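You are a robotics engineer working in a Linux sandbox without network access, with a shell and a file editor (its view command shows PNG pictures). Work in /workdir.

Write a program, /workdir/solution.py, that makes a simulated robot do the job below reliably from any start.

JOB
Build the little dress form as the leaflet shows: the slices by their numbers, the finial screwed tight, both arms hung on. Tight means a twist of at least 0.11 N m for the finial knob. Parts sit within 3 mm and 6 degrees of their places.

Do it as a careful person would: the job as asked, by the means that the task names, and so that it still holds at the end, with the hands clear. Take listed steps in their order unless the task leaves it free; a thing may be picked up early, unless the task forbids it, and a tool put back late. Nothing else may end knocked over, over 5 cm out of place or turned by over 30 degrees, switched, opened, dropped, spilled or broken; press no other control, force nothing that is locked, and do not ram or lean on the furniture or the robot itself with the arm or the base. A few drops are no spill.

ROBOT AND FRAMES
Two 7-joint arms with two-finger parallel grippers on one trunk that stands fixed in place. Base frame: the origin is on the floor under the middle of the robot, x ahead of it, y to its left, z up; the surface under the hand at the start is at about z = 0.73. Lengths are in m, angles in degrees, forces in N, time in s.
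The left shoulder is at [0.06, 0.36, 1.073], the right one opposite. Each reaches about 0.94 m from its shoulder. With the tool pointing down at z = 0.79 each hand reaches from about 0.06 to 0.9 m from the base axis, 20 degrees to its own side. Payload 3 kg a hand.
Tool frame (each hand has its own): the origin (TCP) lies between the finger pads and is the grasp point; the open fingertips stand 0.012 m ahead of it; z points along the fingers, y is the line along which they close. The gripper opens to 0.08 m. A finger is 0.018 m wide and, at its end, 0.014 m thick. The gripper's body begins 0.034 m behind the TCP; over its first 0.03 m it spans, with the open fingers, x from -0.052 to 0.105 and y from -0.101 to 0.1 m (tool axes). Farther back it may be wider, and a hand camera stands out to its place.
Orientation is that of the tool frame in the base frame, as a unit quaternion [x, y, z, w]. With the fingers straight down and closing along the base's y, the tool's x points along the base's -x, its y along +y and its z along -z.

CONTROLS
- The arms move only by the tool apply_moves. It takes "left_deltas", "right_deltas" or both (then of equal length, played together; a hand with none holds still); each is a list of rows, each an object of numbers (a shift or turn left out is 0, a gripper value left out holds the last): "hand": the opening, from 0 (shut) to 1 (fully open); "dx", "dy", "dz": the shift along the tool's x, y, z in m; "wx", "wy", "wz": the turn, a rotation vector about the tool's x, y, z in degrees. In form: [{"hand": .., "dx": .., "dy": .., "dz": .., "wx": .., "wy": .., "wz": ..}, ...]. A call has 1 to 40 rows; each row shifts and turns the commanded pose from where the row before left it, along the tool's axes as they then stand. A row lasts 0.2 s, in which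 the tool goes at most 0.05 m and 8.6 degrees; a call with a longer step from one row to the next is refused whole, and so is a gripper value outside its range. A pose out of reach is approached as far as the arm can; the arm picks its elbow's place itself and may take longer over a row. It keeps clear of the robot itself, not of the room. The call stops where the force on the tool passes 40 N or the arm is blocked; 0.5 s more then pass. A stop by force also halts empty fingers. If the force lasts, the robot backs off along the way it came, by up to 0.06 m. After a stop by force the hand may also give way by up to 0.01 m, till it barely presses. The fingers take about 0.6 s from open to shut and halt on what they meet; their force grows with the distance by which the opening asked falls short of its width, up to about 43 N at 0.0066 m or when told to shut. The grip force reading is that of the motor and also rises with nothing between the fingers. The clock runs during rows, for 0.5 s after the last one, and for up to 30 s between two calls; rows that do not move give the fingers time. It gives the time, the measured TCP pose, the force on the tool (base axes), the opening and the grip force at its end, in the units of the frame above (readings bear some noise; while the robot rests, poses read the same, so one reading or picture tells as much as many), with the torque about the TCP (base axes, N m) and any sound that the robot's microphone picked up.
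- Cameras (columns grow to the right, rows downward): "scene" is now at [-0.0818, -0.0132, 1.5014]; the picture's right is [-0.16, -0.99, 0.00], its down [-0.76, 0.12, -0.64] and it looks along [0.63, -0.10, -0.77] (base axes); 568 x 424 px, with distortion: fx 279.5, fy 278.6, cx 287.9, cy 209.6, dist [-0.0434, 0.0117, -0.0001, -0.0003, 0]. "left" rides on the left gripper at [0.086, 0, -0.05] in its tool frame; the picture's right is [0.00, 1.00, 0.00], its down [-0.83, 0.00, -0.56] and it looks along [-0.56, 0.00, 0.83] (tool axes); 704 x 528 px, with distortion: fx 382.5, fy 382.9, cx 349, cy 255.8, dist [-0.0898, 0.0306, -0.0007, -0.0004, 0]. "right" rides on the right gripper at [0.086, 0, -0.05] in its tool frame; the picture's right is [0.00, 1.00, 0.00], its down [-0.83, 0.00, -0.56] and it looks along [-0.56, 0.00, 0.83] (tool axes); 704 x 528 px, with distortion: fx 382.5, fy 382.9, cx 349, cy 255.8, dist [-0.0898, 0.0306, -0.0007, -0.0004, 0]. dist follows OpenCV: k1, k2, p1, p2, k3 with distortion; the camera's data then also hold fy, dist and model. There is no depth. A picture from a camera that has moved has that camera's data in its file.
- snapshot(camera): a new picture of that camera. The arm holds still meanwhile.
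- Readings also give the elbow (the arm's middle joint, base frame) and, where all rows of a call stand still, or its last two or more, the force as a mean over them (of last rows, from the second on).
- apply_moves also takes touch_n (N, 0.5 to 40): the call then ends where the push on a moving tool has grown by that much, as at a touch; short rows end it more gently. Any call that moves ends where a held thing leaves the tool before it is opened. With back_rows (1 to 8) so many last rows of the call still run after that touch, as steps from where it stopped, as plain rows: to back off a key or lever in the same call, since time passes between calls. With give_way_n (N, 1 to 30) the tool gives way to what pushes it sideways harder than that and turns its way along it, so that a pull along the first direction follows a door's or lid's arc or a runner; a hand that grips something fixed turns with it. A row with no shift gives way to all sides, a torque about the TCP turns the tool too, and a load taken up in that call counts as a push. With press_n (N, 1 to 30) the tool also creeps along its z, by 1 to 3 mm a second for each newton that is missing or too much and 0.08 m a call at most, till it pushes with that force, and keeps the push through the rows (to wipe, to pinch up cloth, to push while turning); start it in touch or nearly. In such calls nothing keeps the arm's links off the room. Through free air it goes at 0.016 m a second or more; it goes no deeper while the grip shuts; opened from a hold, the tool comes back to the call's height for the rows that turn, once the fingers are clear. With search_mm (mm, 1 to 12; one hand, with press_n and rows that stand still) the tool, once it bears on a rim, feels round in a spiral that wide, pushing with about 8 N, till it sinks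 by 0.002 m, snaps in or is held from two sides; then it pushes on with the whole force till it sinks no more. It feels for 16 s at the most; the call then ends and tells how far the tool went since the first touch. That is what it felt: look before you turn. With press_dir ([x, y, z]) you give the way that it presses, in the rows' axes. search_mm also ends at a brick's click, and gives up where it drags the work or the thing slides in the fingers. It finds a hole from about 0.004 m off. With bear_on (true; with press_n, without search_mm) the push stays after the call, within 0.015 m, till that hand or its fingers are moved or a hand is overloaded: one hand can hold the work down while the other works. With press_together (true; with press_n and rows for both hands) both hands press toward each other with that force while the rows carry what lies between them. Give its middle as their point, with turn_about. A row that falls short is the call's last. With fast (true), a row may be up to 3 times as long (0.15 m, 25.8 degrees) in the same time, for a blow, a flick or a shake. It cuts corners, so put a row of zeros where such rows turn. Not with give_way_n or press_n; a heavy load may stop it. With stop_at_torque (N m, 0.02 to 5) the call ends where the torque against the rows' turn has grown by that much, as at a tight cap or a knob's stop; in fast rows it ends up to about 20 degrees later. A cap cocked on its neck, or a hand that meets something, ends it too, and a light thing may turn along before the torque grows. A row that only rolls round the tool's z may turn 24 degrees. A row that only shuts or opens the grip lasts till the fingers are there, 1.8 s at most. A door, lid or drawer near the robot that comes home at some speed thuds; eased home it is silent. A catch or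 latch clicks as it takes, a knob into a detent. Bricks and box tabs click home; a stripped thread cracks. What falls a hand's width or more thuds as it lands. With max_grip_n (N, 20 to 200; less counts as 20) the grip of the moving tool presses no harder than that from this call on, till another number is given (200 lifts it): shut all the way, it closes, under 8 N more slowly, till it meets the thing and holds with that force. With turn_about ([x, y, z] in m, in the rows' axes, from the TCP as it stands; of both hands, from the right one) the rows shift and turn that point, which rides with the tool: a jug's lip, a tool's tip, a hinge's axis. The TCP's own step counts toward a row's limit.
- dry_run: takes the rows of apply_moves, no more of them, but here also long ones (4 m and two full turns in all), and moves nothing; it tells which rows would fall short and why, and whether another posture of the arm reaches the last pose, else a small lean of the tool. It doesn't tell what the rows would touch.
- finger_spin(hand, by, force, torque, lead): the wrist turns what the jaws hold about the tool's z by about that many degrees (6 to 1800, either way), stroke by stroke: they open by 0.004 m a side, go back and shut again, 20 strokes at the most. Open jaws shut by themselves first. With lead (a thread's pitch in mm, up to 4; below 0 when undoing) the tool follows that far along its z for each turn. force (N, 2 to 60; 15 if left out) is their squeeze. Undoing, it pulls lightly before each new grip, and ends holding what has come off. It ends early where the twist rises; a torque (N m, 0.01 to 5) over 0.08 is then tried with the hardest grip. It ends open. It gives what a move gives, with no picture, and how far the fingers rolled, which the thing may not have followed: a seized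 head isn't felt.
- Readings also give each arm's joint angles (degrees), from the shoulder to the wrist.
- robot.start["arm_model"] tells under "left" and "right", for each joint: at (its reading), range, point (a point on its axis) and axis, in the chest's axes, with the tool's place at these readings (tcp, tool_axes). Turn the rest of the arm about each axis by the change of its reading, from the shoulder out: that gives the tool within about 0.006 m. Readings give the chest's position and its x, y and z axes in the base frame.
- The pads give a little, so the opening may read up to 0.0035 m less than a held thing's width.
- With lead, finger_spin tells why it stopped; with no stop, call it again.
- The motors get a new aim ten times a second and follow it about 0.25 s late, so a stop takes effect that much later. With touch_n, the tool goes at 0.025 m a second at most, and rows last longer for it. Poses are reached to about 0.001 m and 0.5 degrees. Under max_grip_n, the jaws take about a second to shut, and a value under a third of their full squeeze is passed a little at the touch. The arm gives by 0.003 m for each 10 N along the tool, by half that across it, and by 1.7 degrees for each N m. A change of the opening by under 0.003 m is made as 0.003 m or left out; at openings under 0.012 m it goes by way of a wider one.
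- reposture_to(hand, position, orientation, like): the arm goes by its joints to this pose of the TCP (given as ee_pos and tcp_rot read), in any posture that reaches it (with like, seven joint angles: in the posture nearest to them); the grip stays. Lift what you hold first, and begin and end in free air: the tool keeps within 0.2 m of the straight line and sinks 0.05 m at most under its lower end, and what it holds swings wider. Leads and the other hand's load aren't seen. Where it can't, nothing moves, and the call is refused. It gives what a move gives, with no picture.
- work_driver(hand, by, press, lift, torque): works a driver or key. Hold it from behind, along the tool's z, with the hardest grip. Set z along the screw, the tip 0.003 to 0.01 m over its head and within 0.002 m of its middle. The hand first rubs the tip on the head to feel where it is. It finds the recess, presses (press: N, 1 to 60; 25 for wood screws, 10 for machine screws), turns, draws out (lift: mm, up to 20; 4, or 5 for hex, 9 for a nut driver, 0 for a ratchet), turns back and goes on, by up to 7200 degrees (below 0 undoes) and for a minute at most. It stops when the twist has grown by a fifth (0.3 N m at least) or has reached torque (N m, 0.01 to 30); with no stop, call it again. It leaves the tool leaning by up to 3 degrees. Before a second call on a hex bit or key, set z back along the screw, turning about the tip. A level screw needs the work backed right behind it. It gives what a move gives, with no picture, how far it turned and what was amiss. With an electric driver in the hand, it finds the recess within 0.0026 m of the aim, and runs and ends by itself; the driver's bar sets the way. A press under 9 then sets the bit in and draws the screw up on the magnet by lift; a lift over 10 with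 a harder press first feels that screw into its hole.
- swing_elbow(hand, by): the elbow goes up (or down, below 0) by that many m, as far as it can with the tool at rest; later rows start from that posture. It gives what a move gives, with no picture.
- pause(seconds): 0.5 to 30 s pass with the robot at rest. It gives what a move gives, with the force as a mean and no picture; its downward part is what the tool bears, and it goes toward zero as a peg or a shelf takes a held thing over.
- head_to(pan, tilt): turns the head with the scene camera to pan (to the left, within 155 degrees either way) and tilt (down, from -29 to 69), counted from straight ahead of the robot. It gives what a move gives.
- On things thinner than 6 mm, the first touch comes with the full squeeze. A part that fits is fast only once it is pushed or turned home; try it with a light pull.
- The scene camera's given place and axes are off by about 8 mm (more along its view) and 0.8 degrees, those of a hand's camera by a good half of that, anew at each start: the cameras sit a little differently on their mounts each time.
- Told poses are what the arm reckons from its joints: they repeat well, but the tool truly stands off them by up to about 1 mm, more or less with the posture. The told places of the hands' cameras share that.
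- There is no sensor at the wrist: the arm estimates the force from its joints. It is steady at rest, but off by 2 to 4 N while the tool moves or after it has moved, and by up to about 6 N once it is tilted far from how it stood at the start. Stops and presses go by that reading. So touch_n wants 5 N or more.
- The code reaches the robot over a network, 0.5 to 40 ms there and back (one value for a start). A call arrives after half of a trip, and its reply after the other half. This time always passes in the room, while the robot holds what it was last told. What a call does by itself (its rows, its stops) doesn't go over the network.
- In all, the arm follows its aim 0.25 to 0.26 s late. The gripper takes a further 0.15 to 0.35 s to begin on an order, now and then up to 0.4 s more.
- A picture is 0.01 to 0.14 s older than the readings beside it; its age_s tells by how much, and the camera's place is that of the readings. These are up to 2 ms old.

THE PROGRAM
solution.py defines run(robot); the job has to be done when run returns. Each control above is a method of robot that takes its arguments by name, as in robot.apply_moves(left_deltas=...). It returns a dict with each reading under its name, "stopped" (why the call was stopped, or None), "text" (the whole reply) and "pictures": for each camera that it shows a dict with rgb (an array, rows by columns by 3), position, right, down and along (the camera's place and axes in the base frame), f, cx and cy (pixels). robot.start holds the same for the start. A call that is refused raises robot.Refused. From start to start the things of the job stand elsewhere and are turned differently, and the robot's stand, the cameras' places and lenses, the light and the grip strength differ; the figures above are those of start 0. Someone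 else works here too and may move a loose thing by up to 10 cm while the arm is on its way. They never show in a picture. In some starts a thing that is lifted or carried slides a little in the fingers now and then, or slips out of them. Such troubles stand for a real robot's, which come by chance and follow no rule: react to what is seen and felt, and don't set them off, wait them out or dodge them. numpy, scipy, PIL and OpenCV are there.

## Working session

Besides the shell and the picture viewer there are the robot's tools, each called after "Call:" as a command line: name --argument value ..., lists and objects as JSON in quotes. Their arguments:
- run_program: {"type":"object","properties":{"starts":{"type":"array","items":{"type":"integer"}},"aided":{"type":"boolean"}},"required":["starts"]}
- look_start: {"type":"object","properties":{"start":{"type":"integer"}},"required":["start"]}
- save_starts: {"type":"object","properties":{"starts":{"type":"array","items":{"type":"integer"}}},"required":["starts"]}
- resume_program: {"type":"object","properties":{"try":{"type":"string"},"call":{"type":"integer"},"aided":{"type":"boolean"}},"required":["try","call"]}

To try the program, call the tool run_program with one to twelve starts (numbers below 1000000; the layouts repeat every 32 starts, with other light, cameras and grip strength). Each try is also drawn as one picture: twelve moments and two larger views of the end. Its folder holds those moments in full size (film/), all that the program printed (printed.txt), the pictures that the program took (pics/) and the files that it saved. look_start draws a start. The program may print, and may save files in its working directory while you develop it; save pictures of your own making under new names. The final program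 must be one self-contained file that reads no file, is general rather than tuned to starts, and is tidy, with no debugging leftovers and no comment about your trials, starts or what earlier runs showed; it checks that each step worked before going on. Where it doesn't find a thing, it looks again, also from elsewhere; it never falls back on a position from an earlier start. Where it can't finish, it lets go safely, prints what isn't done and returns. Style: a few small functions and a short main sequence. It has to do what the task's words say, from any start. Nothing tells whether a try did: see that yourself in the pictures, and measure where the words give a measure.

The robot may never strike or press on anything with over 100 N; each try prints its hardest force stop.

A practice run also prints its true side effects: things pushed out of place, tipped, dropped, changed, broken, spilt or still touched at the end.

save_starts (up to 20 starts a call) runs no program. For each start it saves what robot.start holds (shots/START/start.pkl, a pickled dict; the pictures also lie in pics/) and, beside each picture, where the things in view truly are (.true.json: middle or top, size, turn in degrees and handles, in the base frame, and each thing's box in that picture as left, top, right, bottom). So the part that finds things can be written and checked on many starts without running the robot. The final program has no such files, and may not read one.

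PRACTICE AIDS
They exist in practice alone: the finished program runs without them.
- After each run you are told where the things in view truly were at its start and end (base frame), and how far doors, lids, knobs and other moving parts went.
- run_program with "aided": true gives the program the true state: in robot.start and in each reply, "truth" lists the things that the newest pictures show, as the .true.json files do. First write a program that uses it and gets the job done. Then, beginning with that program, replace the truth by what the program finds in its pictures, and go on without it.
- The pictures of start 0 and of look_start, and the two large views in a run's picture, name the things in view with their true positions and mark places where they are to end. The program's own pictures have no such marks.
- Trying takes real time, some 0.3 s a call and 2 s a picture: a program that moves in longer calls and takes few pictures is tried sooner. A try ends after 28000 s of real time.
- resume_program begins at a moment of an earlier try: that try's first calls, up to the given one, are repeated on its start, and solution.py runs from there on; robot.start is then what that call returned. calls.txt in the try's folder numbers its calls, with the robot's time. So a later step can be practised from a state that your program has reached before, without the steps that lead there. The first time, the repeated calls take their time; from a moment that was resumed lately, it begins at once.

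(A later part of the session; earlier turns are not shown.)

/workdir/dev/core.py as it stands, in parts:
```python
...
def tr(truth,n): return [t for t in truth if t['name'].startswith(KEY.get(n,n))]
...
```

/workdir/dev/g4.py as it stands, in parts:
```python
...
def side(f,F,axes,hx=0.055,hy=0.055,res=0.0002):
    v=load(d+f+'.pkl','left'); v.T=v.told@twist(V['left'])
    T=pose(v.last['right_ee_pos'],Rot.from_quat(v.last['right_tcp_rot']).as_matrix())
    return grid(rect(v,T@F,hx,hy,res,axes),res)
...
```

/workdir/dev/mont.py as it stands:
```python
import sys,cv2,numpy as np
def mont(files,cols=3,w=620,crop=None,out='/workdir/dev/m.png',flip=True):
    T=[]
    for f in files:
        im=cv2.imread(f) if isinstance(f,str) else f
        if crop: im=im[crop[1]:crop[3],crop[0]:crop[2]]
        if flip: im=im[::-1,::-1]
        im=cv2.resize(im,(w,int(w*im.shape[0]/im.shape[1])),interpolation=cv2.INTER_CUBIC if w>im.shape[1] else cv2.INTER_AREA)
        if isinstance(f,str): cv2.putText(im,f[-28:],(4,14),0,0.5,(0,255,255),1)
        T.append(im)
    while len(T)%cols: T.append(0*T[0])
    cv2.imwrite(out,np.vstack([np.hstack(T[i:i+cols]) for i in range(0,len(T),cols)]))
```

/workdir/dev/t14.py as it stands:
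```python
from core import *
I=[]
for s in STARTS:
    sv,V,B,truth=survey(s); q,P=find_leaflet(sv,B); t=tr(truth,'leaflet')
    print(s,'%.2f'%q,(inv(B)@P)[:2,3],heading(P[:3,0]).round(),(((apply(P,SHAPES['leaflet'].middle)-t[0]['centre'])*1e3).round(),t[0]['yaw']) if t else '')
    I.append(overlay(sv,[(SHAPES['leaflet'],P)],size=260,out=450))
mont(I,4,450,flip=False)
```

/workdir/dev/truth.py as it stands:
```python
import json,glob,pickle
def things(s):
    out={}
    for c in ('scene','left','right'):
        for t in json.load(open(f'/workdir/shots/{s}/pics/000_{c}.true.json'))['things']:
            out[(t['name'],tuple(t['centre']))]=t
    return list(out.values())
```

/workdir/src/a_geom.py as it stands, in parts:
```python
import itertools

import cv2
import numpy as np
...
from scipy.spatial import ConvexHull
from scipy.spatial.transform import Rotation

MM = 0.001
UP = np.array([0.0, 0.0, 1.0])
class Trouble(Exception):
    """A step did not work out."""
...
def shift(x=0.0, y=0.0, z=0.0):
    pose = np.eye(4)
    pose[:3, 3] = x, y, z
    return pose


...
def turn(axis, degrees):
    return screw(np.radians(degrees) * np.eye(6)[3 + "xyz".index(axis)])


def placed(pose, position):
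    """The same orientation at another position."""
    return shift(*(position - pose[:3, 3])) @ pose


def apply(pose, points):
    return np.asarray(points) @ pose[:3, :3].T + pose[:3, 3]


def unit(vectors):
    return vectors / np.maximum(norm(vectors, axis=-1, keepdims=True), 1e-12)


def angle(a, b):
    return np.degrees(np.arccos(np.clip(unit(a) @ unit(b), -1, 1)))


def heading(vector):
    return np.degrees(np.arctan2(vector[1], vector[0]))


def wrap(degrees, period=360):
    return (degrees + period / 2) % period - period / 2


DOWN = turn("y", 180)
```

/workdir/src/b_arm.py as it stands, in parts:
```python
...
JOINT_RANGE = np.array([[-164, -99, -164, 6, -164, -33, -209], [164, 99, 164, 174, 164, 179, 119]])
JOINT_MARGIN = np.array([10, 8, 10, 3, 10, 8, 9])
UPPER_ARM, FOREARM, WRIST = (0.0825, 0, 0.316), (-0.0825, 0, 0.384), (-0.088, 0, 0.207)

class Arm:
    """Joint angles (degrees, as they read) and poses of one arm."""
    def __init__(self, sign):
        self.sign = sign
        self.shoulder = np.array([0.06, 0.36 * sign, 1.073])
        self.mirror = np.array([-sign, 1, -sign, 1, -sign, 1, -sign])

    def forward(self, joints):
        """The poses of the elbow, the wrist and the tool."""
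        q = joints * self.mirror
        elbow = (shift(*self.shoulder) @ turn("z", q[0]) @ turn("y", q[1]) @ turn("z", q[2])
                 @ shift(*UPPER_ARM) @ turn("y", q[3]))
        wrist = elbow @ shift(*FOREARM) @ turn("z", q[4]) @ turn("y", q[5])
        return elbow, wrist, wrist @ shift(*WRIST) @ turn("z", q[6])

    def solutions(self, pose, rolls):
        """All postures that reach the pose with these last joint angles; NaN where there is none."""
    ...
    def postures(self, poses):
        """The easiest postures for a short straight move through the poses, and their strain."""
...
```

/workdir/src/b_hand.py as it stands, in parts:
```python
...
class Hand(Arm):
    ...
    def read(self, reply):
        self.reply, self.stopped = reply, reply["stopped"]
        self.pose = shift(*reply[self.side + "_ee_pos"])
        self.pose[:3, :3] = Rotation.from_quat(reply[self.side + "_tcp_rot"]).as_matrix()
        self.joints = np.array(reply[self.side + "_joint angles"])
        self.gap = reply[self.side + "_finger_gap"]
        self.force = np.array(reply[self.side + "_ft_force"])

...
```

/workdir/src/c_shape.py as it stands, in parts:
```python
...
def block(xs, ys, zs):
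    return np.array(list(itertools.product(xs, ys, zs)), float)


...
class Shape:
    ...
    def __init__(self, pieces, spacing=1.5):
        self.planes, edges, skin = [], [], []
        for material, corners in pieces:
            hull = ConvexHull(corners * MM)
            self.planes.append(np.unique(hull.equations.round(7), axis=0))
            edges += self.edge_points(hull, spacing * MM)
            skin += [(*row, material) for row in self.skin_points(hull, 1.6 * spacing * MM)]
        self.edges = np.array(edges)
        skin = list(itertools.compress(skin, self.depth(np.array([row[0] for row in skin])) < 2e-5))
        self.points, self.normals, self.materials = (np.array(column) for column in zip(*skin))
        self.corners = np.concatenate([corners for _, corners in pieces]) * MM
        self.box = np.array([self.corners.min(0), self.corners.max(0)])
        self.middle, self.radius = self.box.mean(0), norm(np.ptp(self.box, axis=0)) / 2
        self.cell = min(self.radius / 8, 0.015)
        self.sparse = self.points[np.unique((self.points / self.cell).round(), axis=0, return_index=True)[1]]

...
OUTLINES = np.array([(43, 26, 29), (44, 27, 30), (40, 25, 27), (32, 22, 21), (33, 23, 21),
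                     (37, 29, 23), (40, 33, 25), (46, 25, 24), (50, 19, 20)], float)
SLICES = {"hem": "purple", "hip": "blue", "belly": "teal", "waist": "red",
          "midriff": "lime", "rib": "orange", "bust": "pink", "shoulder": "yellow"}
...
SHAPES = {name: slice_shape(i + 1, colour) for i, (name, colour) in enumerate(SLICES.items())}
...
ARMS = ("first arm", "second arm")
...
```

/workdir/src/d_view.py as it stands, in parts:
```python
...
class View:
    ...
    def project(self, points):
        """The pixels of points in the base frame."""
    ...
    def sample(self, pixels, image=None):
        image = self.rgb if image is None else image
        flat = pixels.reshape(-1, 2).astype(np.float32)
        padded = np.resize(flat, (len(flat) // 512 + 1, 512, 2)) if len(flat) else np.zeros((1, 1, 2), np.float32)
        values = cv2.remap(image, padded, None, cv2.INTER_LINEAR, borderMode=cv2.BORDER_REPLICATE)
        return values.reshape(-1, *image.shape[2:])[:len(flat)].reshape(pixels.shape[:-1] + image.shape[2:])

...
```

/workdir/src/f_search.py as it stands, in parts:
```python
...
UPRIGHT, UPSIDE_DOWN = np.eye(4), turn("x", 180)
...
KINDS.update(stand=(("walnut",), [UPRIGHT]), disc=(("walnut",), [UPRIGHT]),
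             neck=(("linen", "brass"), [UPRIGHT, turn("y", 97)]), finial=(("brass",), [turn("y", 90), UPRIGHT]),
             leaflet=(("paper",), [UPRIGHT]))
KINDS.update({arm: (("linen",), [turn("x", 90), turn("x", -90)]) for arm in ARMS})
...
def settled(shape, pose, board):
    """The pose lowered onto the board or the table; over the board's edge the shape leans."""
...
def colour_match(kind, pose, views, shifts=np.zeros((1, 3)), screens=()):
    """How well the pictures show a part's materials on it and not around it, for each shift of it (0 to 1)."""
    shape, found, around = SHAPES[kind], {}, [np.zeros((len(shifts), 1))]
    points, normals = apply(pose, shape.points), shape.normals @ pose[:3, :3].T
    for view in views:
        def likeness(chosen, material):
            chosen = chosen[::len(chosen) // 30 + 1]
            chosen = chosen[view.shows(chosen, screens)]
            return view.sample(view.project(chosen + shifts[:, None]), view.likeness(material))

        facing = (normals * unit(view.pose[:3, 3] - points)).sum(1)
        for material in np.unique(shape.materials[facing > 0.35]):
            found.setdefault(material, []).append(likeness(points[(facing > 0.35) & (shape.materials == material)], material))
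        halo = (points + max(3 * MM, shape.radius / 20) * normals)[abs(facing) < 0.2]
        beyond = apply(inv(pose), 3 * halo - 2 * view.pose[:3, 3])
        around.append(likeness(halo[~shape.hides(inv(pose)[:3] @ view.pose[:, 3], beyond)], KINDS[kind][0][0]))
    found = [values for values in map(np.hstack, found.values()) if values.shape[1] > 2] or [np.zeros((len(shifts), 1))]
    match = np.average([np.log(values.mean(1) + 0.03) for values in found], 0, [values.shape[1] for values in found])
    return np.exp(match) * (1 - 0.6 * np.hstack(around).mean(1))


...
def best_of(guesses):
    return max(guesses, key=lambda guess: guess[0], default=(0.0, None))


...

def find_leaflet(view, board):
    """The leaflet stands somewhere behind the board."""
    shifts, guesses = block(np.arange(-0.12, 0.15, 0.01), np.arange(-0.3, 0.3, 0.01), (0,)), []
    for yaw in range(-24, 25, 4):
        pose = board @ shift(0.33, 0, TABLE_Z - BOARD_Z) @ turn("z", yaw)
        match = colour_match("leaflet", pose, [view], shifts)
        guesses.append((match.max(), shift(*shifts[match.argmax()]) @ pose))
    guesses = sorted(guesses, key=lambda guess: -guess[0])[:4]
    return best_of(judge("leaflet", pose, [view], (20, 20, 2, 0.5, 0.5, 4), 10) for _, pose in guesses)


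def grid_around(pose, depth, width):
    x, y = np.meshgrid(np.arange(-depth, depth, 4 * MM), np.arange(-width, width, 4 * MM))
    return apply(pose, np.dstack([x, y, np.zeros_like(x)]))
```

View /workdir/dev/m.png

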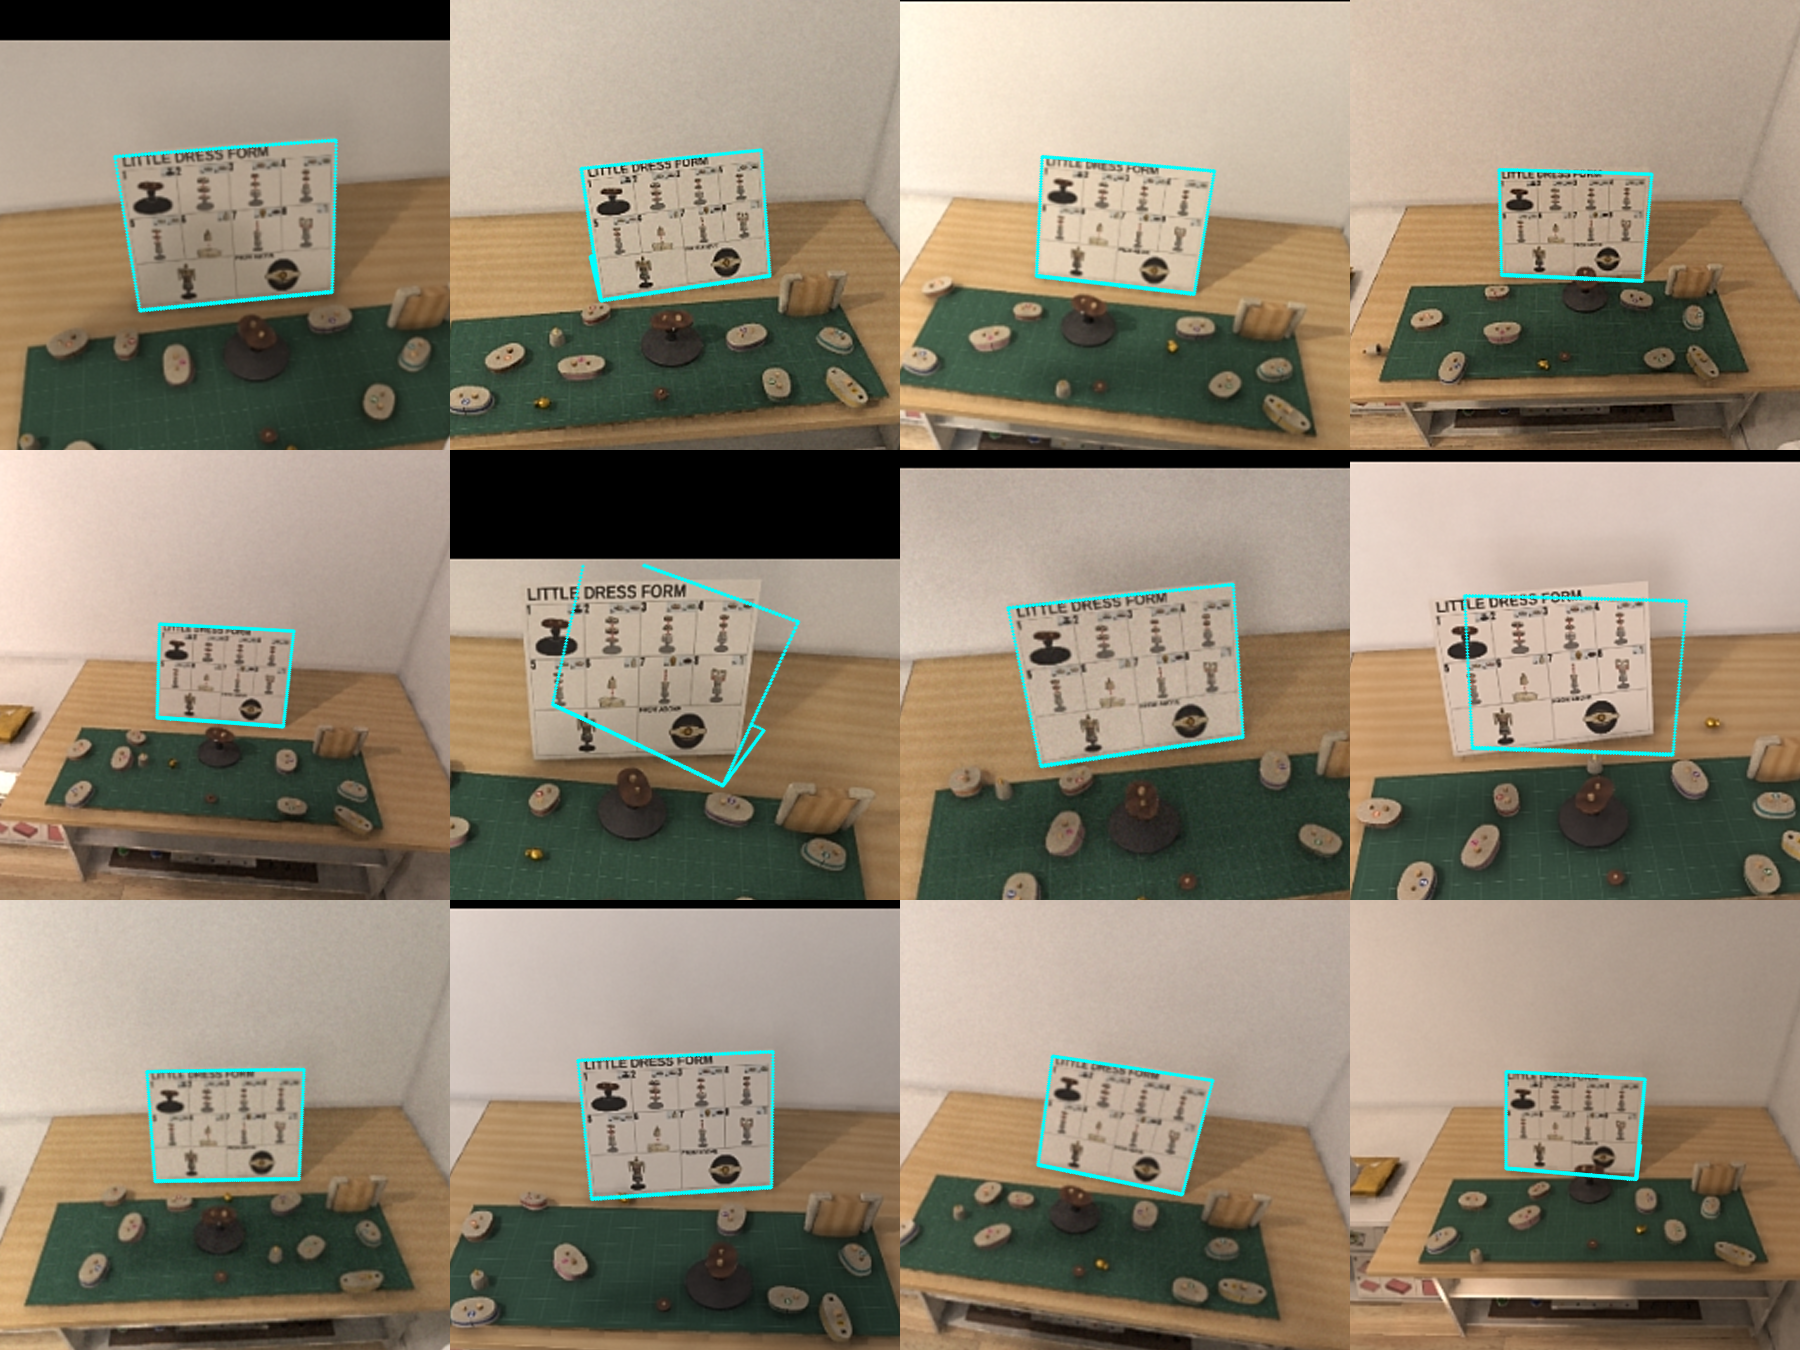

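```bash
cd /workdir/dev; python3 - <<'E'
p='/workdir/src/f_search.py'; s=open(p).read()
s=s.replace("chosen = chosen[::len(chosen) // 30 + 1]","chosen = chosen[::len(chosen) // max(30, int(shape.radius / MM)) + 1]")
open(p,'w').write(s)
E
time python3 t14.py
cat > /workdir/src/g_room.py <<'E'


# ---------------------------------------------------------------- keeping clear of things

def box(xs, ys, zs):
    """The low and the high corner."""
    return np.array([xs, ys, zs], float).T * MM


HAND_BODY = np.array([box((-26, 26), (-105, 105), (-60, -32)), box((-35, 35), (-106, 106), (-115, -54)),
                      box((-55, 0), (-25, 25), (-110, -46)), box((0, 80), (-10, 10), (-100, -48)),
                      box((68, 108), (-20, 20), (-72, -31))])
SIDE_ROOM = 0.65


def hand_boxes(gap):
    inner = gap / 2 / MM
    finger = np.array([box((-9.3, 9.3), (inner, inner + 15), (-8, 12.1)), box((-12, 12), (inner + 5, inner + 29), (-36, -8))])
    return np.concatenate([HAND_BODY, finger, finger * (1, -1, 1)])


def box_corners(boxes):
    return np.concatenate([block(*corners.T) for corners in boxes])


def box_distance(boxes, points):
    beyond = abs(points - boxes.mean(1, keepdims=True)) - np.ptp(boxes, axis=1, keepdims=True) / 2
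    return norm(beyond.clip(0), axis=2).min(0)


def link_balls(elbow, wrist, tool):
    """Balls (centre and radius) that cover the arm from its elbow to its hand."""
    forearm = np.linspace(elbow[:3, 3], wrist[:3, 3], 6)
    centres = np.r_[forearm, apply(tool, [(0, 0, -0.14), (0, 0, -0.19), (0, 0, -0.24)])]
    return np.c_[centres, (0.09, 0.09, 0.085, 0.085, 0.085, 0.085, 0.055, 0.065, 0.06)]


class Room:
    """Where things are, and how the arms get about between them."""

    def __init__(self, hands):
        self.hands, self.places = hands, {}
        self.board, self.floor = shift(0.6, 0, BOARD_Z), 1.0

    def things(self, *without):
        return [(SHAPES[name], pose) for name, pose in self.places.items() if name not in without]

    def obstacles(self, focus=None, without=()):
        """Balls that cover the things, finely near the focus."""
        balls = [np.zeros((0, 4))]
        for shape, pose in self.things(*without):
            points, radius = apply(pose, shape.sparse), shape.cell / 2 + MM
            if focus is not None and shape.radius < 0.2:
                fine = apply(pose, shape.points)
                fine = fine[norm(fine - focus, axis=1) < 0.06]
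                balls.append(np.c_[fine, np.full(len(fine), 1.5 * MM)])
                points = points[norm(points - focus, axis=1) > 0.055]
            balls.append(np.c_[points, np.full(len(points), radius)])
        return np.concatenate(balls)

    def other_arm(self, hand):
        """Balls that cover the other arm."""
        other = self.hands[hand is self.hands[0]]
        frames = other.forward(other.joints)
        points = apply(frames[2], np.concatenate([block(*np.linspace(*corners, 4).T) for corners in hand_boxes(other.gap)]))
        return np.r_[link_balls(*frames), np.c_[points, np.full(len(points), 0.008)]]

    def hand_clearance(self, tool, boxes, obstacles):
        """How far boxes that ride with the tool stay from the obstacles, the table and the wall."""
        corners = apply(inv(self.board) @ tool, box_corners(boxes))
        off_board = (abs(corners[:, :2]) > SHAPES["board"].box[1, :2] + 0.015).any(1)
        height = corners[:, 2] + BOARD_Z - self.floor + off_board * (BOARD_Z - TABLE_Z)
        near = obstacles[norm(obstacles[:, :3] - tool[:3, 3], axis=1) < 0.2 + obstacles[:, 3]]
        return min(height.min(), SIDE_ROOM - abs(corners[:, 1]).max(),
                   np.min(box_distance(boxes, apply(inv(tool), near[:, :3])) - near[:, 3], initial=0.05))

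    def arm_clearance(self, frames, obstacles):
        balls = link_balls(*frames)
        room = np.minimum(balls[:, 2] - self.floor, SIDE_ROOM + 0.02 - abs(apply(inv(self.board), balls[:, :3])[:, 1]))
        apart = np.min(cdist(balls[:, :3], obstacles[:, :3]) - obstacles[:, 3], axis=1, initial=1)
        return (np.minimum(room, apart) - balls[:, 3]).min()

    def route(self, hand, goal):
        """Postures by which the arm gets to the goal posture, clear of everything."""
        obstacles = np.r_[self.obstacles(without=[hand.load]), self.other_arm(hand)]
        boxes = hand_boxes(hand.gap)
        if hand.load:
            held = apply(hand.hold, SHAPES[hand.load].corners)
            boxes = np.r_[boxes, [[held.min(0), held.max(0)]]]

        def clearance(joints):
            frames = hand.forward(joints)
            return min(self.hand_clearance(frames[2], boxes, obstacles), self.arm_clearance(frames, obstacles))

        def clear(a, b):
            for joints in np.linspace(a, b, int(abs(b - a) @ (3, 3, 2, 3, 1, 1, 0.5) / 6) + 2):
                needed = min(0.025, *(least + 0.15 * abs(joints - end) @ LEVERS for end, least in ends))
                if clearance(joints) < needed:
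                    return False
            return True

        ends = [(joints, min(clearance(joints) - 2 * MM, 0.015)) for joints in (hand.joints, goal)]
        starts, goals = ([[end]] + [[end, hand.lifted(end, by)] for by in (8, 16, 30)
                                    if clear(end, hand.lifted(end, by))] for end, _ in ends)
        for middle in ([], [hand.rest]):
            for first, last in sorted(itertools.product(starts, goals), key=lambda pair: -pair[0][-1][1] - pair[1][-1][1]):
                path = first + middle + last[::-1]
                inner = path[len(first) - 1:len(path) - len(last) + 1]
                if all(clear(a, b) for a, b in zip(inner, inner[1:])):
                    return path[1:]
        raise Trouble("the %s arm has no free way" % hand.side)
E
python3 - <<'E'
p='/workdir/src/a_geom.py'; s=open(p).read()
s=s.replace("from scipy.spatial.transform","from scipy.spatial.distance import cdist\nfrom scipy.spatial.transform")
open(p,'w').write(s)
p='/workdir/src/b_arm.py'; s=open(p).read()
s=s.replace("UPPER_ARM, FOREARM, WRIST =","LEVERS = np.radians([0.6, 0.6, 0.4, 0.45, 0.2, 0.2, 0.1])\nUPPER_ARM, FOREARM, WRIST =")
s=s.replace('''        self.mirror = np.array([-sign, 1, -sign, 1, -sign, 1, -sign])
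''','''        self.mirror = np.array([-sign, 1, -sign, 1, -sign, 1, -sign])
        self.rest = self.postures([shift(0.38, 0.38 * sign, 1.25) @ DOWN])[0][0]

    @staticmethod
    def lifted(joints, degrees):
        """The posture with the arm raised from the shoulder."""
        room = JOINT_RANGE + np.outer((1, -1), JOINT_MARGIN)
        return np.clip(joints + np.multiply(degrees, (0, -1, 0, 0, 0, 1, 0)), *room)
''')
open(p,'w').write(s)
E
cd /workdir/dev; python3 -c "
from core import *
print(Arm(1).rest,Arm(-1).rest)"
```

```text
1 0.65 [ 0.32 -0.  ] -0.0 (array([ 0., -0.,  1.]), -91.0)
4 0.68 [ 0.33 -0.09] 8.0 
5 0.61 [0.34 0.01] -1.0 
8 0.62 [ 0.3  -0.04] 0.0 
9 0.33 [0.31 0.  ] 15.0 
11 0.69 [ 0.34 -0.01] 7.0 (array([3., 0., 1.]), -83.0)
15 0.69 [0.32 0.04] 4.0 (array([ 0., -2.,  3.]), -86.0)
16 0.70 [0.33 0.09] 5.0 (array([0., 1., 2.]), -85.0)
20 0.60 [ 0.34 -0.03] -0.0 (array([ 0., -3.,  1.]), -91.0)
25 0.65 [ 0.33 -0.01] 9.0 
26 0.32 [ 0.47 -0.09] -15.0 (array([148., -37.,  -0.]), -97.0)
28 0.42 [0.28 0.07] 7.0 
[ -3.58 -41.75   0.   130.13   0.    91.62  -3.58] [ -3.58 -41.75   0.   130.13   0.    91.62  -3.58]
real	0m13.996s
user	0m15.718s
sys	0m0.507s
```

```bash
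cd /workdir/dev; python3 - <<'E'
p='/workdir/src/f_search.py'; s=open(p).read()
s=s.replace("chosen = chosen[::len(chosen) // max(30, int(shape.radius / MM)) + 1]","chosen = chosen[::len(chosen) // 30 + 1]")
s=s.replace("max(3 * MM, shape.radius / 20) * normals","3 * MM * normals")
s=s.replace('''finial=(("brass",), [turn("y", 90), UPRIGHT]),
             leaflet=(("paper",), [UPRIGHT]))''','''finial=(("brass",), [turn("y", 90), UPRIGHT]))''')
a=s.index('def find_leaflet'); b=s.index('def grid_around')
s=s[:a]+'''def find_leaflet(view, board):
    """The leaflet stands behind the board, where it hides the table's wood; gives its rating and pose."""
    face = block((0,), np.arange(-0.245, 0.25, 0.014), np.arange(-0.021, 0.12, 0.014))
    outside = np.where((abs(face[:, 1]) > 0.21) | (face[:, 2] < 0), 1, -1)
    shifts, guesses = block(np.arange(-0.12, 0.15, 0.01), np.arange(-0.3, 0.3, 0.01), (0,)), []
    for yaw in range(-24, 25, 3):
        pose = board @ shift(0.33, 0, TABLE_Z - BOARD_Z) @ turn("z", yaw)
        points = apply(pose @ shift(-0.096, 0, 0.004) @ turn("y", 28), face) + shifts[:, None]
        match = np.sqrt(view.sample(view.project(points), view.likeness("wood"))) @ outside
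        guesses.append((match.max(), shift(*shifts[match.argmax()]) @ pose))
    fits = [fit(SHAPES["leaflet"], pose, [view], (20, 20, 2, 0.5, 0.5, 4), 10)
            for _, pose in sorted(guesses, key=lambda guess: -guess[0])[:4]]
    return best_of(found[::-1] for found in fits)


'''+s[b:]
open(p,'w').write(s)
E
time python3 t14.py
```

```text
1 0.80 [ 0.32 -0.  ] -1.0 (array([-0., -0.,  1.]), -91.0)
4 0.80 [ 0.33 -0.09] 7.0 
5 0.78 [0.34 0.01] -2.0 
8 0.79 [ 0.3  -0.04] -0.0 
9 0.78 [ 0.34 -0.  ] -2.0 
11 0.82 [ 0.34 -0.01] 6.0 (array([3., 0., 1.]), -83.0)
15 0.82 [0.32 0.04] 4.0 (array([ 0., -2.,  3.]), -86.0)
16 0.83 [0.33 0.09] 5.0 (array([0., 1., 2.]), -85.0)
20 0.79 [ 0.34 -0.03] -1.0 (array([-0., -3.,  1.]), -91.0)
25 0.79 [ 0.33 -0.02] 8.0 
26 0.78 [ 0.33 -0.05] -7.0 (array([ 2., -0.,  1.]), -97.0)
28 0.75 [0.27 0.07] 0.0 
real	0m22.620s
user	0m38.436s
sys	0m0.582s
```

```bash
cd /workdir/dev; python3 - <<'E'
p='/workdir/src/c_shape.py'; s=open(p).read()
s=s.replace('''        self.box = np.array([self.corners.min(0), self.corners.max(0)])
''','''        self.boxes = np.array([(corners.min(0), corners.max(0)) for _, corners in pieces]) * MM
        self.box = np.array([self.corners.min(0), self.corners.max(0)])
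''')
open(p,'w').write(s)
p='/workdir/src/g_room.py'; s=open(p).read()
s=s.replace('''        if hand.load:
            held = apply(hand.hold, SHAPES[hand.load].corners)
            boxes = np.r_[boxes, [[held.min(0), held.max(0)]]]

        def clearance(joints):
            frames = hand.forward(joints)
            return min(self.hand_clearance(frames[2], boxes, obstacles), self.arm_clearance(frames, obstacles))
''','''
        def clearance(joints):
            frames = hand.forward(joints)
            load = self.hand_clearance(frames[2] @ hand.hold, SHAPES[hand.load].boxes, obstacles) if hand.load else 1
            return min(load, self.hand_clearance(frames[2], boxes, obstacles), self.arm_clearance(frames, obstacles))
''')
open(p,'w').write(s)
p='/workdir/src/a_geom.py'; s=open(p).read()
s=s.replace("import itertools\n","import itertools\nfrom collections import namedtuple\n")
open(p,'w').write(s)
E
cat > /workdir/src/h_plan.py <<'E'


# ---------------------------------------------------------------- choosing grips

# Where the parts belong, seen from the stand, in the leaflet's order.
SEATS = {name: shift(z=0.075 + 0.02 * i) for i, name in enumerate(SLICES)}
SEATS.update(neck=shift(z=0.235), disc=shift(z=0.261), finial=shift(z=0.2656))
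SEATS.update({arm: turn("z", 180 * i) @ shift(0.037, 0, 0.235) for i, arm in enumerate(ARMS)})
HOVER, PLAY = 0.045, 0.014

# pose: the tool as seen from the part; exact: firm enough to fit the part with.
Grip = namedtuple("Grip", "pose width cost exact")
Reach = namedtuple("Reach", "hand grip pose joints cost")


def pinches(centre, width, headings, tilts=(0,), depths=(0,), cost=0.0, exact=True):
    """Grips across a part at a centre (mm), with the fingers tilted about the line along which they close."""
    return [Grip(shift(*np.multiply(centre, MM)) @ turn("z", yaw) @ DOWN @ turn("y", tilt) @ shift(z=-depth * MM),
                 width * MM, cost + abs(tilt) / 60 + (depth - depths[0]) / 20, exact)
            for yaw in headings for tilt in tilts for depth in depths]


def slice_grips(number):
    front, back = OUTLINES[number - 1:number + 1, 1:].max(0)
    grips = pinches((0, (back - front) / 2, 10), front + back, (0, 180), range(-30, 31, 15), (4.5, 8), 0.5)
    if number == len(SLICES):
        return grips + pinches((0, 0, 25), 12, range(0, 360, 90), depths=(8,))
    return (grips + pinches((0.9, 0, 24), 37.5, (90, 270), depths=(9,))
            + pinches((14, 0, 27), 11.3, range(0, 360, 20), (-20, 0, 20), (6, 8.5), 2, False))


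GRIPS = {name: slice_grips(i + 1) for i, name in enumerate(SLICES)}
GRIPS.update(stand=pinches((0, 1.5, 71.5), 55, (0, 180), range(-30, 31, 15)) + pinches((0.9, 0, 82), 37.5, (90, 270), (-20, 0, 20), (6, 8.5), 1),
             neck=pinches((0, 0, 14), 30, (0,), range(-90, 91, 15), (0, 3)),
             disc=pinches((0, 0, 2.3), 28.7, (0,), (-15, 0, 15), (6, 10.4)),
             finial=pinches((0, 0, 15.5), 22, (0,), range(-90, 91, 15), (0, 3, 6)))
GRIPS.update({arm: pinches((22, 0, 4), 22, (0, 180), range(-30, 31, 15)) for arm in ARMS})


def way_to(name, pose):
    """The poses through which a part comes down to a place."""
    aside = shift(0.025 if name in ARMS and pose[2, 2] > 0.9 else 0)
    return [shift(z=HOVER) @ pose @ aside, shift(z=HOVER / 2) @ pose, pose]


def twins(name, pose):
    """The poses in which a part looks the same."""
    if name not in ROUND:
        return [pose]
    level = heading(pose[2, :2]) if abs(pose[2, 2]) < 0.9 else 0
    return [pose @ turn("z", level + yaw) for yaw in range(0, 360, 15)]


class Site:
    """A place where a part lies or is to lie, in any of some poses, and the ways a hand can hold it there."""

    def __init__(self, room, name, poses):
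        self.room, self.name, self.poses, self.known = room, name, poses, {}
        shape = SHAPES[name]
        self.others = room.obstacles(apply(poses[0], shape.middle), [name])
        self.obstacles = np.r_[self.others, np.c_[apply(poses[0], shape.points), np.zeros(len(shape.points))]]

    def reach(self, hand, grip):
        """The easiest way for the hand to hold the part here with the grip, or None."""
        key = hand.side, grip.pose.tobytes()
        if key not in self.known:
            outward = unit((self.poses[0][:3, 3] - hand.shoulder) * (1, 1, 0))
            poses = sorted(self.poses, key=lambda pose: ((pose @ grip.pose)[:3, [0, 2]].T @ outward) @ (0.3, -1))
            self.known[key] = next(filter(None, (self.attempt(hand, grip, pose) for pose in poses)), None)
        return self.known[key]

    def attempt(self, hand, grip, pose):
        tools, boxes = [step @ grip.pose for step in way_to(self.name, pose)], hand_boxes(min(grip.width + PLAY, 0.08))
        if tools[0][2, 2] > -0.4 or not 0.17 < norm(tools[0][:2, 3] - hand.shoulder[:2]) < 0.95:
            return None
        if any(self.room.hand_clearance(tool, boxes, self.obstacles) < 0.4 * MM for tool in tools[::-1]):
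            return None
        joints, strain = hand.postures(tools)
        if joints is None or self.room.arm_clearance(hand.forward(joints[-1]), self.others) < 5 * MM:
            return None
        crowding = max(0, 1 - self.room.hand_clearance(tools[-1], HAND_BODY, self.others) / 0.015)
        return Reach(hand, grip, pose, joints[0], strain / 2 + crowding + angle(tools[0][:3, 2], -UP) / 60)


def cheapest(name, sites, exact=False):
    """The best way to hold a part at the first of the sites with a grip that also serves at the others."""
    best = np.inf, None
    for grip in sorted(GRIPS[name], key=lambda grip: grip.cost):
        for hand in sites[0].room.hands if grip.cost < best[0] and grip.exact >= exact else ():
            reaches = list(itertools.takewhile(bool, (site.reach(hand, grip) for site in sites)))
            cost = grip.cost + sum(reach.cost for reach in reaches)
            if len(reaches) == len(sites) and cost < best[0]:
                best = cost, reaches
    return best[1]


def free_spots(room, name):
    """Places on the board with room for a part, the handiest first."""
    shape, here = SHAPES[name], room.places[name][:3, 3]
    spots = apply(room.board, block(np.arange(-0.1, 0.101, 0.02), np.arange(-0.38, 0.381, 0.02), (0,)))
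    others = room.obstacles(without=[name])
    room_left = cdist(spots[:, :2], others[:, :2]).min(1) - norm(shape.corners[:, :2], axis=1).max()
    spans = np.array([norm((spots - hand.shoulder)[:, :2], axis=1) for hand in room.hands])
    cost = norm(spots - here, axis=1) / 5 + np.maximum(abs(spans - 0.55) - 0.17, 0).sum(0) - room_left.clip(None, 0.05)
    if name != "stand":
        cost += np.maximum(0.2 - norm(spots - room.places["stand"][:3, 3], axis=1), 0)
    chosen = []
    for spot in spots[np.argsort(cost)][room_left[np.argsort(cost)] > 0.012]:
        if all(norm(spot - other) > 0.05 for other in chosen):
            chosen.append(spot)
    return chosen[:12]


def plan_carry(room, name, goals):
    """How to take a part up, and where to: to one of the goals, or first to a stopover on the board."""
    start, goal = Site(room, name, twins(name, room.places[name])), Site(room, name, goals)
    direct = cheapest(name, [start, goal], True)
    if direct:
        return direct[0], None
    for spot in free_spots(room, name):
        for yaw in (0,) if name in ROUND else range(0, 360, 30):
            stopover = Site(room, name, twins(name, shift(*spot) @ turn("z", yaw)))
            first = cheapest(name, [start, stopover]) if cheapest(name, [goal, stopover], True) else None
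            if first:
                return first
    raise Trouble("no grip is found for the " + name)
E
cat > t15.py <<'E'
from core import *
from truth import things
class FH(Arm):
    def __init__(s,side): super().__init__(1 if side=='left' else -1); s.side=side; s.joints=s.rest; s.gap=.08; s.load=None
def room_of(s):
    T=things(s); R=Room([FH('left'),FH('right')]); b=tr(T,'board')[0]
    B=shift(*b['centre'][:2],BOARD_Z)@turn('z',wrap(b['yaw'],90)); R.board=B; R.floor=BOARD_Z
    lf=tr(T,'leaflet'); R.places['leaflet']=shift(*lf[0]['centre'][:2],TABLE_Z)@turn('z',wrap(lf[0]['yaw'],90)) if lf else B@shift(.31,0,-.009)
    R.places['rack']=B@shift(.1,-.355)@turn('z',90)
    for i,a in enumerate(ARMS): R.places[a]=R.places['rack']@turn('z',180*i)@shift(.037,0,.095)
    for n in ['stand']+list(SLICES)+['neck','disc','finial']:
        t=tr(T,n)
        if not t: continue
        t=t[0]; rest=turn('y',t['tilt']) if t['tilt']>60 else np.eye(4)
        R.places[n]=settled(SHAPES[n],shift(*t['centre'])@turn('z',t['yaw'])@rest@shift(*-SHAPES[n].middle),B)
    R.places['disc']=B@shift(-.115,0,.0085)
    return R
def desc(r): 
    z=(r.pose@r.grip.pose); return '%s w%.0f t%.0f'%(r.hand.side[0],r.grip.width*1e3,np.degrees(np.arcsin(z[2,0])))
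if __name__=='__main__':
  for s in [int(a) for a in sys.argv[1:]] or range(32):
    R=room_of(s); o=[]; t0=time.time(); S=R.places['stand']
    if min(norm((S[:3,3]-h.shoulder)[:2]) for h in R.hands)>0.735:
        sp=free_spots(R,'stand')[0]; g=placed(S,sp); r=cheapest('stand',[Site(R,'stand',[S]),Site(R,'stand',[g])])
        o.append('STAND %s %s'%((sp-S[:3,3])[:2].round(2),r and desc(r[0]))); R.places['stand']=S=g
    for n in SEATS:
        if n not in R.places: o.append(n+' unseen'); continue
        goals=twins(n,S@SEATS[n]@shift(z=.009*(n=='finial')))
        try:
            r,stop=plan_carry(R,n,goals); d=desc(r)
            R.route(r.hand,r.joints)
            if stop:
                R.places[n]=stop.pose; r,stop2=plan_carry(R,n,goals); d+=' => '+desc(r)+(' !!' if stop2 else '')
            g=Site(R,n,goals).reach(r.hand,r.grip); h=r.hand; h.joints=r.joints; h.load=n; h.hold=inv(r.grip.pose); h.gap=r.grip.width
            try: L=len(R.route(h,g.joints))
            finally: h.joints=h.rest; h.load=None; h.gap=.08
            if stop or (not d.endswith('t0') and not d.endswith('t-0')) or (n in SLICES and r.grip.width>.04): o.append('%s %s'%(n[:4],d))
        except Trouble as e: o.append('%s FAIL %s'%(n,e))
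        R.places[n]=S@SEATS[n]
    print(s,'%.0fs'%(time.time()-t0),' | '.join(o),flush=True)
E
export OMP_NUM_THREADS=1; (timeout 550 python3 t15.py 0 1 2 3 4 5 6 7 > o1.txt 2>&1 &  timeout 550 python3 t15.py 8 9 10 11 12 13 14 15 > o2.txt 2>&1; wait; cat o1.txt o2.txt)
```

```text
0 12s neck FAIL the left arm has no free way | fini l w22 t33 | first arm FAIL the right arm has no free way | second arm FAIL the right arm has no free way
1 13s hem r w57 t-0 | bell r w11 t-0 => l w38 t-0 | fini l w22 t30 | first arm FAIL the right arm has no free way | second arm FAIL the right arm has no free way
2 11s hem FAIL the right arm has no free way | belly FAIL the right arm has no free way | fini l w22 t30 | firs r w22 t-15 | second arm FAIL no grip is found for the second arm
3 10s hip l w57 t-0 | bell r w52 t-0 | bust l w58 t-0 | finial FAIL no grip is found for the finial | first arm FAIL no grip is found for the first arm | second arm FAIL the right arm has no free way
4 15s hem r w57 t-0 | hip l w57 t-15 | bell r w52 t-0 | wais l w11 t20 => r w38 t-0 | rib l w58 t-15 | neck l w30 t-15 | fini l w22 t30 | firs r w22 t-15 | second arm FAIL no grip is found for the second arm
5 10s hem r w57 t-0 | wais l w44 t-0 | rib l w38 t-3 | fini r w22 t30 | firs r w22 t-15 | second arm FAIL no grip is found for the second arm
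6 12s hem r w57 t-0 | wais l w44 t-0 | rib l w38 t18 | disc FAIL the right arm has no free way | finial FAIL no grip is found for the finial | firs r w22 t-15 | second arm FAIL no grip is found for the second arm
7 14s bell r w52 t-0 | fini r w22 t30 | first arm FAIL the right arm has no free way | second arm FAIL the right arm has no free way
8 10s hem r w57 t-0 | bell r w52 t-0 | rib l w58 t-0 | neck FAIL no grip is found for the neck | fini l w22 t30 | firs r w22 t-15 | second arm FAIL no grip is found for the second arm
9 13s STAND [-0.14 -0.07] r w55 t-30 | midr r w52 t-0 | disc l w29 t-15 | fini l w22 t30 | firs r w22 t-15 | second arm FAIL no grip is found for the second arm
10 11s fini l w22 t30 | first arm FAIL no grip is found for the first arm | second arm FAIL the right arm has no free way
11 12s hem l w57 t-0 | hip l w57 t-0 | bell r w11 t-20 => l w38 t-0 | midr l w52 t-0 | fini r w22 t30 | firs l w22 t-15 | second arm FAIL the right arm has no free way
12 17s STAND [-0.11 -0.07] r w55 t-0 | neck l w30 t-15 | disc l w29 t-15 | finial FAIL no grip is found for the finial | firs r w22 t-15 | second arm FAIL the right arm has no free way
13 21s belly FAIL no grip is found for the belly | finial FAIL no grip is found for the finial | firs r w22 t-15 | second arm FAIL no grip is found for the second arm
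14 12s neck FAIL the right arm has no free way | finial FAIL the left arm has no free way | firs r w22 t-15 | second arm FAIL the right arm has no free way
15 11s bell r w11 t-0 => l w38 t-0 | rib l w38 t-2 | finial FAIL no grip is found for the finial | firs r w22 t-15 | second arm FAIL the right arm has no free way
```

```bash
cd /workdir/dev; python3 - <<'E'
p='/workdir/src/g_room.py'; s=open(p).read()
a=s.index('        def clear(a, b):')
s=s[:a]+'''        def clear(a, b, margin):
            for joints in np.linspace(a, b, int(abs(b - a) @ LEVERS / 0.02) + 2):
                if clearance(joints) < min(margin, *(least + 0.1 * abs(joints - end) @ LEVERS for end, least in ends)):
                    return False
            return True

        def ways_out(end, least):
            raised = (hand.raised(end, by, back * by) for by in (0.06, 0.12, 0.2, 0.3) for back in (0, 0.4, -0.3))
            return [[end]] + [[end, joints] for joints in raised if joints is not None and clear(end, joints, least)]

        def length(path):
            return sum(abs(b - a) @ LEVERS + 0.05 for a, b in zip(path, path[1:]))

        ends = [(joints, min(0.7 * clearance(joints) - 2 * MM, 0.012)) for joints in (hand.joints, goal)]
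        if clear(hand.joints, goal, 0.025):
            return [goal]
        paths = [(first, middle, last[::-1]) for first, last in itertools.product(*(ways_out(*end) for end in ends))
                 for middle in ([], [hand.rest])]
        for first, middle, last in sorted(paths, key=lambda parts: length(sum(parts, []))):
            inner = first[-1:] + middle + last[:1]
            if all(clear(a, b, 0.025) for a, b in zip(inner, inner[1:])):
                return first[1:] + middle + last
        raise Trouble("the %s arm has no free way" % hand.side)
'''
s=s.replace("ends = [(joints, min(0.7 * clearance(joints) - 2 * MM, 0.012)) for joints in (hand.joints, goal)]","ends = [(joints, min(clearance(joints) * np.array([0.6, 1]) - 2 * MM).clip(None, 0.012)) for joints in (hand.joints, goal)]")
open(p,'w').write(s)
p='/workdir/src/b_arm.py'; s=open(p).read()
a=s.index('    @staticmethod\n    def lifted'); b=s.index('    def forward')
s=s[:a]+s[b:]
s+='''
    def raised(self, joints, up, back):
        """The posture like this one that has the tool higher and nearer to the shoulder, or None."""
        tool = self.forward(joints)[2]
        way = up * UP - back * unit((tool[:3, 3] - self.shoulder) * (1, 1, 0))
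        q = self.solutions(shift(*way) @ tool, (joints * self.mirror)[6] + np.arange(-6, 7, 3)).reshape(-1, 7)
        q = q[(np.minimum(q - JOINT_RANGE[0], JOINT_RANGE[1] - q) > JOINT_MARGIN).all(1) & (abs(q - joints) < 60).all(1)]
        return min(q, key=lambda other: norm(other - joints), default=None)
'''
open(p,'w').write(s)
p='/workdir/src/h_plan.py'; s=open(p).read()
s=s.replace("tools[0][2, 2] > -0.4","tools[0][2, 2] > 0.1")
a=s.index('    for spot in free_spots(room, name):\n        for yaw')
s=s[:a]+'''    rest = min(KINDS[name][1], key=lambda rest: angle(rest[2, :3], start.poses[0][2, :3]))
    lies = [turn("z", yaw) @ way for way in (UPRIGHT, rest)[:1 + (rest is not UPRIGHT)]
            for yaw in range(0, 1 if name in ROUND and way is UPRIGHT else 360, 30)]
    for spot, lie in itertools.product(free_spots(room, name), lies):
        stopover = Site(room, name, twins(name, settled(SHAPES[name], shift(*spot) @ lie, room.board)))
        first = cheapest(name, [goal, stopover], True) and cheapest(name, [start, stopover])
        if first:
            return first
    raise Trouble("no grip is found for the " + name)
'''
s=s.replace("rest = min(KINDS[name][1], key=lambda rest: angle(rest[2, :3], start.poses[0][2, :3]))","rest = min(KINDS[name][1], key=lambda rest: angle(rest[2, :3], start.poses[0][2, :3]))")
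s=s.replace('''    level = heading(pose[2, :2]) if abs(pose[2, 2]) < 0.9 else 0
''','''    level = heading(pose[2, :2]) + 180 if abs(pose[2, 2]) < 0.9 else 0
''')
open(p,'w').write(s)
E
cat > t16.py <<'E'
from t15 import *
def why(R,n,pose,grips=None):
    st=Site(R,n,[pose])
    for h in R.hands:
      for g in grips or GRIPS[n]:
        tools=[p@g.pose for p in way_to(n,pose)]; boxes=hand_boxes(min(g.width+PLAY,.08))
        c=np.array([min(R.hand_clearance(t,b[None],st.obstacles) for t in tools) for b in boxes])*1e3
        q,s=h.postures(tools)
        print(h.side[0],'w%.0f'%(g.width*1e3),'yaw %4.0f tilt %3.0f'%(heading(g.pose[:3,1]),np.degrees(np.arcsin(g.pose[2,0]))),c.round(0),None if q is None else (q[0].round(),round(R.arm_clearance(h.forward(q[-1]),st.others)*1e3)))
if __name__=='__main__':
    R=room_of(5); S=R.places['stand']
    for n in list(SEATS)[:-1]: R.places[n]=S@SEATS[n]
    why(R,'second arm',S@SEATS['second arm'])
    R=room_of(13); why(R,'belly',R.places['belly'],GRIPS['belly'][:22:2]+GRIPS['belly'][21:22]); print(inv(R.board)@R.places['belly'])
E
python3 t16.py
```

```text
l w22 yaw   90 tilt -30 [-2. -3. 16. -4. -5.  7. 11.  7. 10.] (array([ 61.,  36., -48.,  92.,  -5.,  59.,  87.]), 10)
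l w22 yaw   90 tilt -15 [ 6. -2. 32. -3. -4.  7. 13.  7. 12.] (array([ 22.,  26.,  -2.,  90., -16.,  63.,  91.]), 26)
l w22 yaw   90 tilt  -0 [18. 13. 39. -2. -2.  7. 14.  7. 14.] (array([16., 27., -0., 87.,  0., 65., 80.]), 45)
l w22 yaw   90 tilt  15 [24. 30. 38.  8. -2.  6. 14.  5. 14.] (array([ 6., 30.,  9., 84., 11., 70., 74.]), 64)
l w22 yaw   90 tilt  30 [23. 45. 37. 27. 10.  5. 14.  4. 14.] (array([ 8., 33.,  2., 79., 28., 79., 65.]), 82)
l w22 yaw  -90 tilt -30 [23. 45. 29. 39. 50.  4. 14.  5. 14.] (array([   8.,   33.,    2.,   79.,   28.,   79., -115.]), 82)
l w22 yaw  -90 tilt -15 [24. 30. 11. 40. 50.  5. 14.  6. 14.] (array([   6.,   30.,    9.,   84.,   11.,   70., -106.]), 64)
l w22 yaw  -90 tilt  -0 [18. 13. -2. 41. 50.  7. 14.  7. 14.] (array([  16.,   27.,   -0.,   87.,    0.,   65., -100.]), 45)
l w22 yaw  -90 tilt  15 [ 6. -2. -3. 32. 50.  7. 12.  7. 13.] (array([ 22.,  26.,  -2.,  90., -16.,  63., -89.]), 26)
l w22 yaw  -90 tilt  30 [-2. -3. -3. 16. 50.  7. 10.  7. 11.] (array([ 26.,  27.,  -3.,  91., -32.,  64., -78.]), 10)
r w22 yaw   90 tilt -30 [-2. -3. 16. -4. -5.  7. 11.  7. 10.] (array([ 28.,  47.,  13.,  65.,   7.,  42., -33.]), 10)
r w22 yaw   90 tilt -15 [ 6. -2. 32. -3. -4.  7. 13.  7. 12.] None
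r w22 yaw   90 tilt  -0 [18. 13. 39. -2. -2.  7. 14.  7. 14.] None
r w22 yaw   90 tilt  15 [24. 30. 38.  8. -2.  6. 14.  5. 14.] None
r w22 yaw   90 tilt  30 [23. 45. 37. 27. 10.  5. 14.  4. 14.] None
r w22 yaw  -90 tilt -30 [23. 45. 29. 39. 50.  4. 14.  5. 14.] None
r w22 yaw  -90 tilt -15 [24. 30. 11. 40. 50.  5. 14.  6. 14.] None
r w22 yaw  -90 tilt  -0 [18. 13. -2. 41. 50.  7. 14.  7. 14.] None
r w22 yaw  -90 tilt  15 [ 6. -2. -3. 32. 50.  7. 12.  7. 13.] None
r w22 yaw  -90 tilt  30 [-2. -3. -3. 16. 50.  7. 10.  7. 11.] (array([   7.,   58.,   51.,   63.,  -35.,   47., -195.]), 10)
l w52 yaw   90 tilt -30 [ 12.  34.  23.   9. -13.  -1.  15.  -1.  15.] None
l w52 yaw   90 tilt -15 [15. 25.  6. 26. -5.  0. 18.  0. 15.] None
l w52 yaw   90 tilt  -0 [18.  9. -5. 35. 22.  2. 18.  2. 15.] None
l w52 yaw   90 tilt  15 [ 3. -5. -5. 23. 49.  0. 18.  0. 15.] None
l w52 yaw   90 tilt  30 [-5. -5. -5. -2. 50. -1. 14. -1. 15.] None
l w52 yaw  -90 tilt -30 [ -5.  -5.  -4.  -5. -13.  -1.  15.  -1.  14.] None
l w52 yaw  -90 tilt -15 [ 3. -5. 22. -5. -4.  0. 15.  0. 18.] None
l w52 yaw  -90 tilt  -0 [18.  9. 33. -5. -5.  2. 15.  2. 18.] None
l w52 yaw  -90 tilt  15 [15. 25. 29. -5. -5.  0. 15.  0. 18.] None
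l w52 yaw  -90 tilt  30 [12. 34. 26.  5. -5. -1. 15. -1. 15.] None
l w38 yaw  180 tilt  -0 [-5. -5. 18. 37. 46.  1. 19.  1. -5.] None
l w38 yaw   -0 tilt  -0 [-5. -5. 22. 33. 24.  1. -5.  1. 19.] None
r w52 yaw   90 tilt -30 [ 12.  34.  23.   9. -13.  -1.  15.  -1.  15.] (array([  34.,   35.,  -24.,  121.,  124.,    5., -103.]), 61)
r w52 yaw   90 tilt -15 [15. 25.  6. 26. -5.  0. 18.  0. 15.] (array([  3.,  28.,  -2., 133.,   0.,   4.,   4.]), 43)
r w52 yaw   90 tilt  -0 [18.  9. -5. 35. 22.  2. 18.  2. 15.] (array([  1.,  29.,   0., 124.,   0.,  27.,   3.]), 15)
r w52 yaw   90 tilt  15 [ 3. -5. -5. 23. 49.  0. 18.  0. 15.] (array([ -0.,  34.,   1., 112.,   0.,  50.,   3.]), -12)
r w52 yaw   90 tilt  30 [-5. -5. -5. -2. 50. -1. 14. -1. 15.] (array([-1., 42.,  2., 96.,  0., 72.,  3.]), -30)
r w52 yaw  -90 tilt -30 [ -5.  -5.  -4.  -5. -13.  -1.  15.  -1.  14.] (array([  -1.,   42.,    2.,   96.,    0.,   72., -177.]), -30)
r w52 yaw  -90 tilt -15 [ 3. -5. 22. -5. -4.  0. 15.  0. 18.] (array([  -0.,   34.,    1.,  112.,    0.,   50., -177.]), -12)
r w52 yaw  -90 tilt  -0 [18.  9. 33. -5. -5.  2. 15.  2. 18.] (array([   1.,   29.,   -0.,  124.,    0.,   27., -177.]), 15)
r w52 yaw  -90 tilt  15 [15. 25. 29. -5. -5.  0. 15.  0. 18.] (array([   3.,   28.,   -2.,  133.,    0.,    4., -176.]), 43)
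r w52 yaw  -90 tilt  30 [12. 34. 26.  5. -5. -1. 15. -1. 15.] (array([ -20.,   33.,   13.,  120., -125.,    3.,  -64.]), 61)
r w38 yaw  180 tilt  -0 [-5. -5. 18. 37. 46.  1. 19.  1. -5.] (array([  1.,  26.,   0., 124.,  -0.,  29., -87.]), 28)
r w38 yaw   -0 tilt  -0 [-5. -5. 22. 33. 24.  1. -5.  1. 19.] (array([  1.,  26.,   0., 124.,   0.,  29.,  93.]), 28)
[[ 1.    0.03  0.    0.04]
 [-0.03  1.    0.   -0.39]
 [ 0.    0.    1.    0.  ]
 [ 0.    0.    0.    1.  ]]
```

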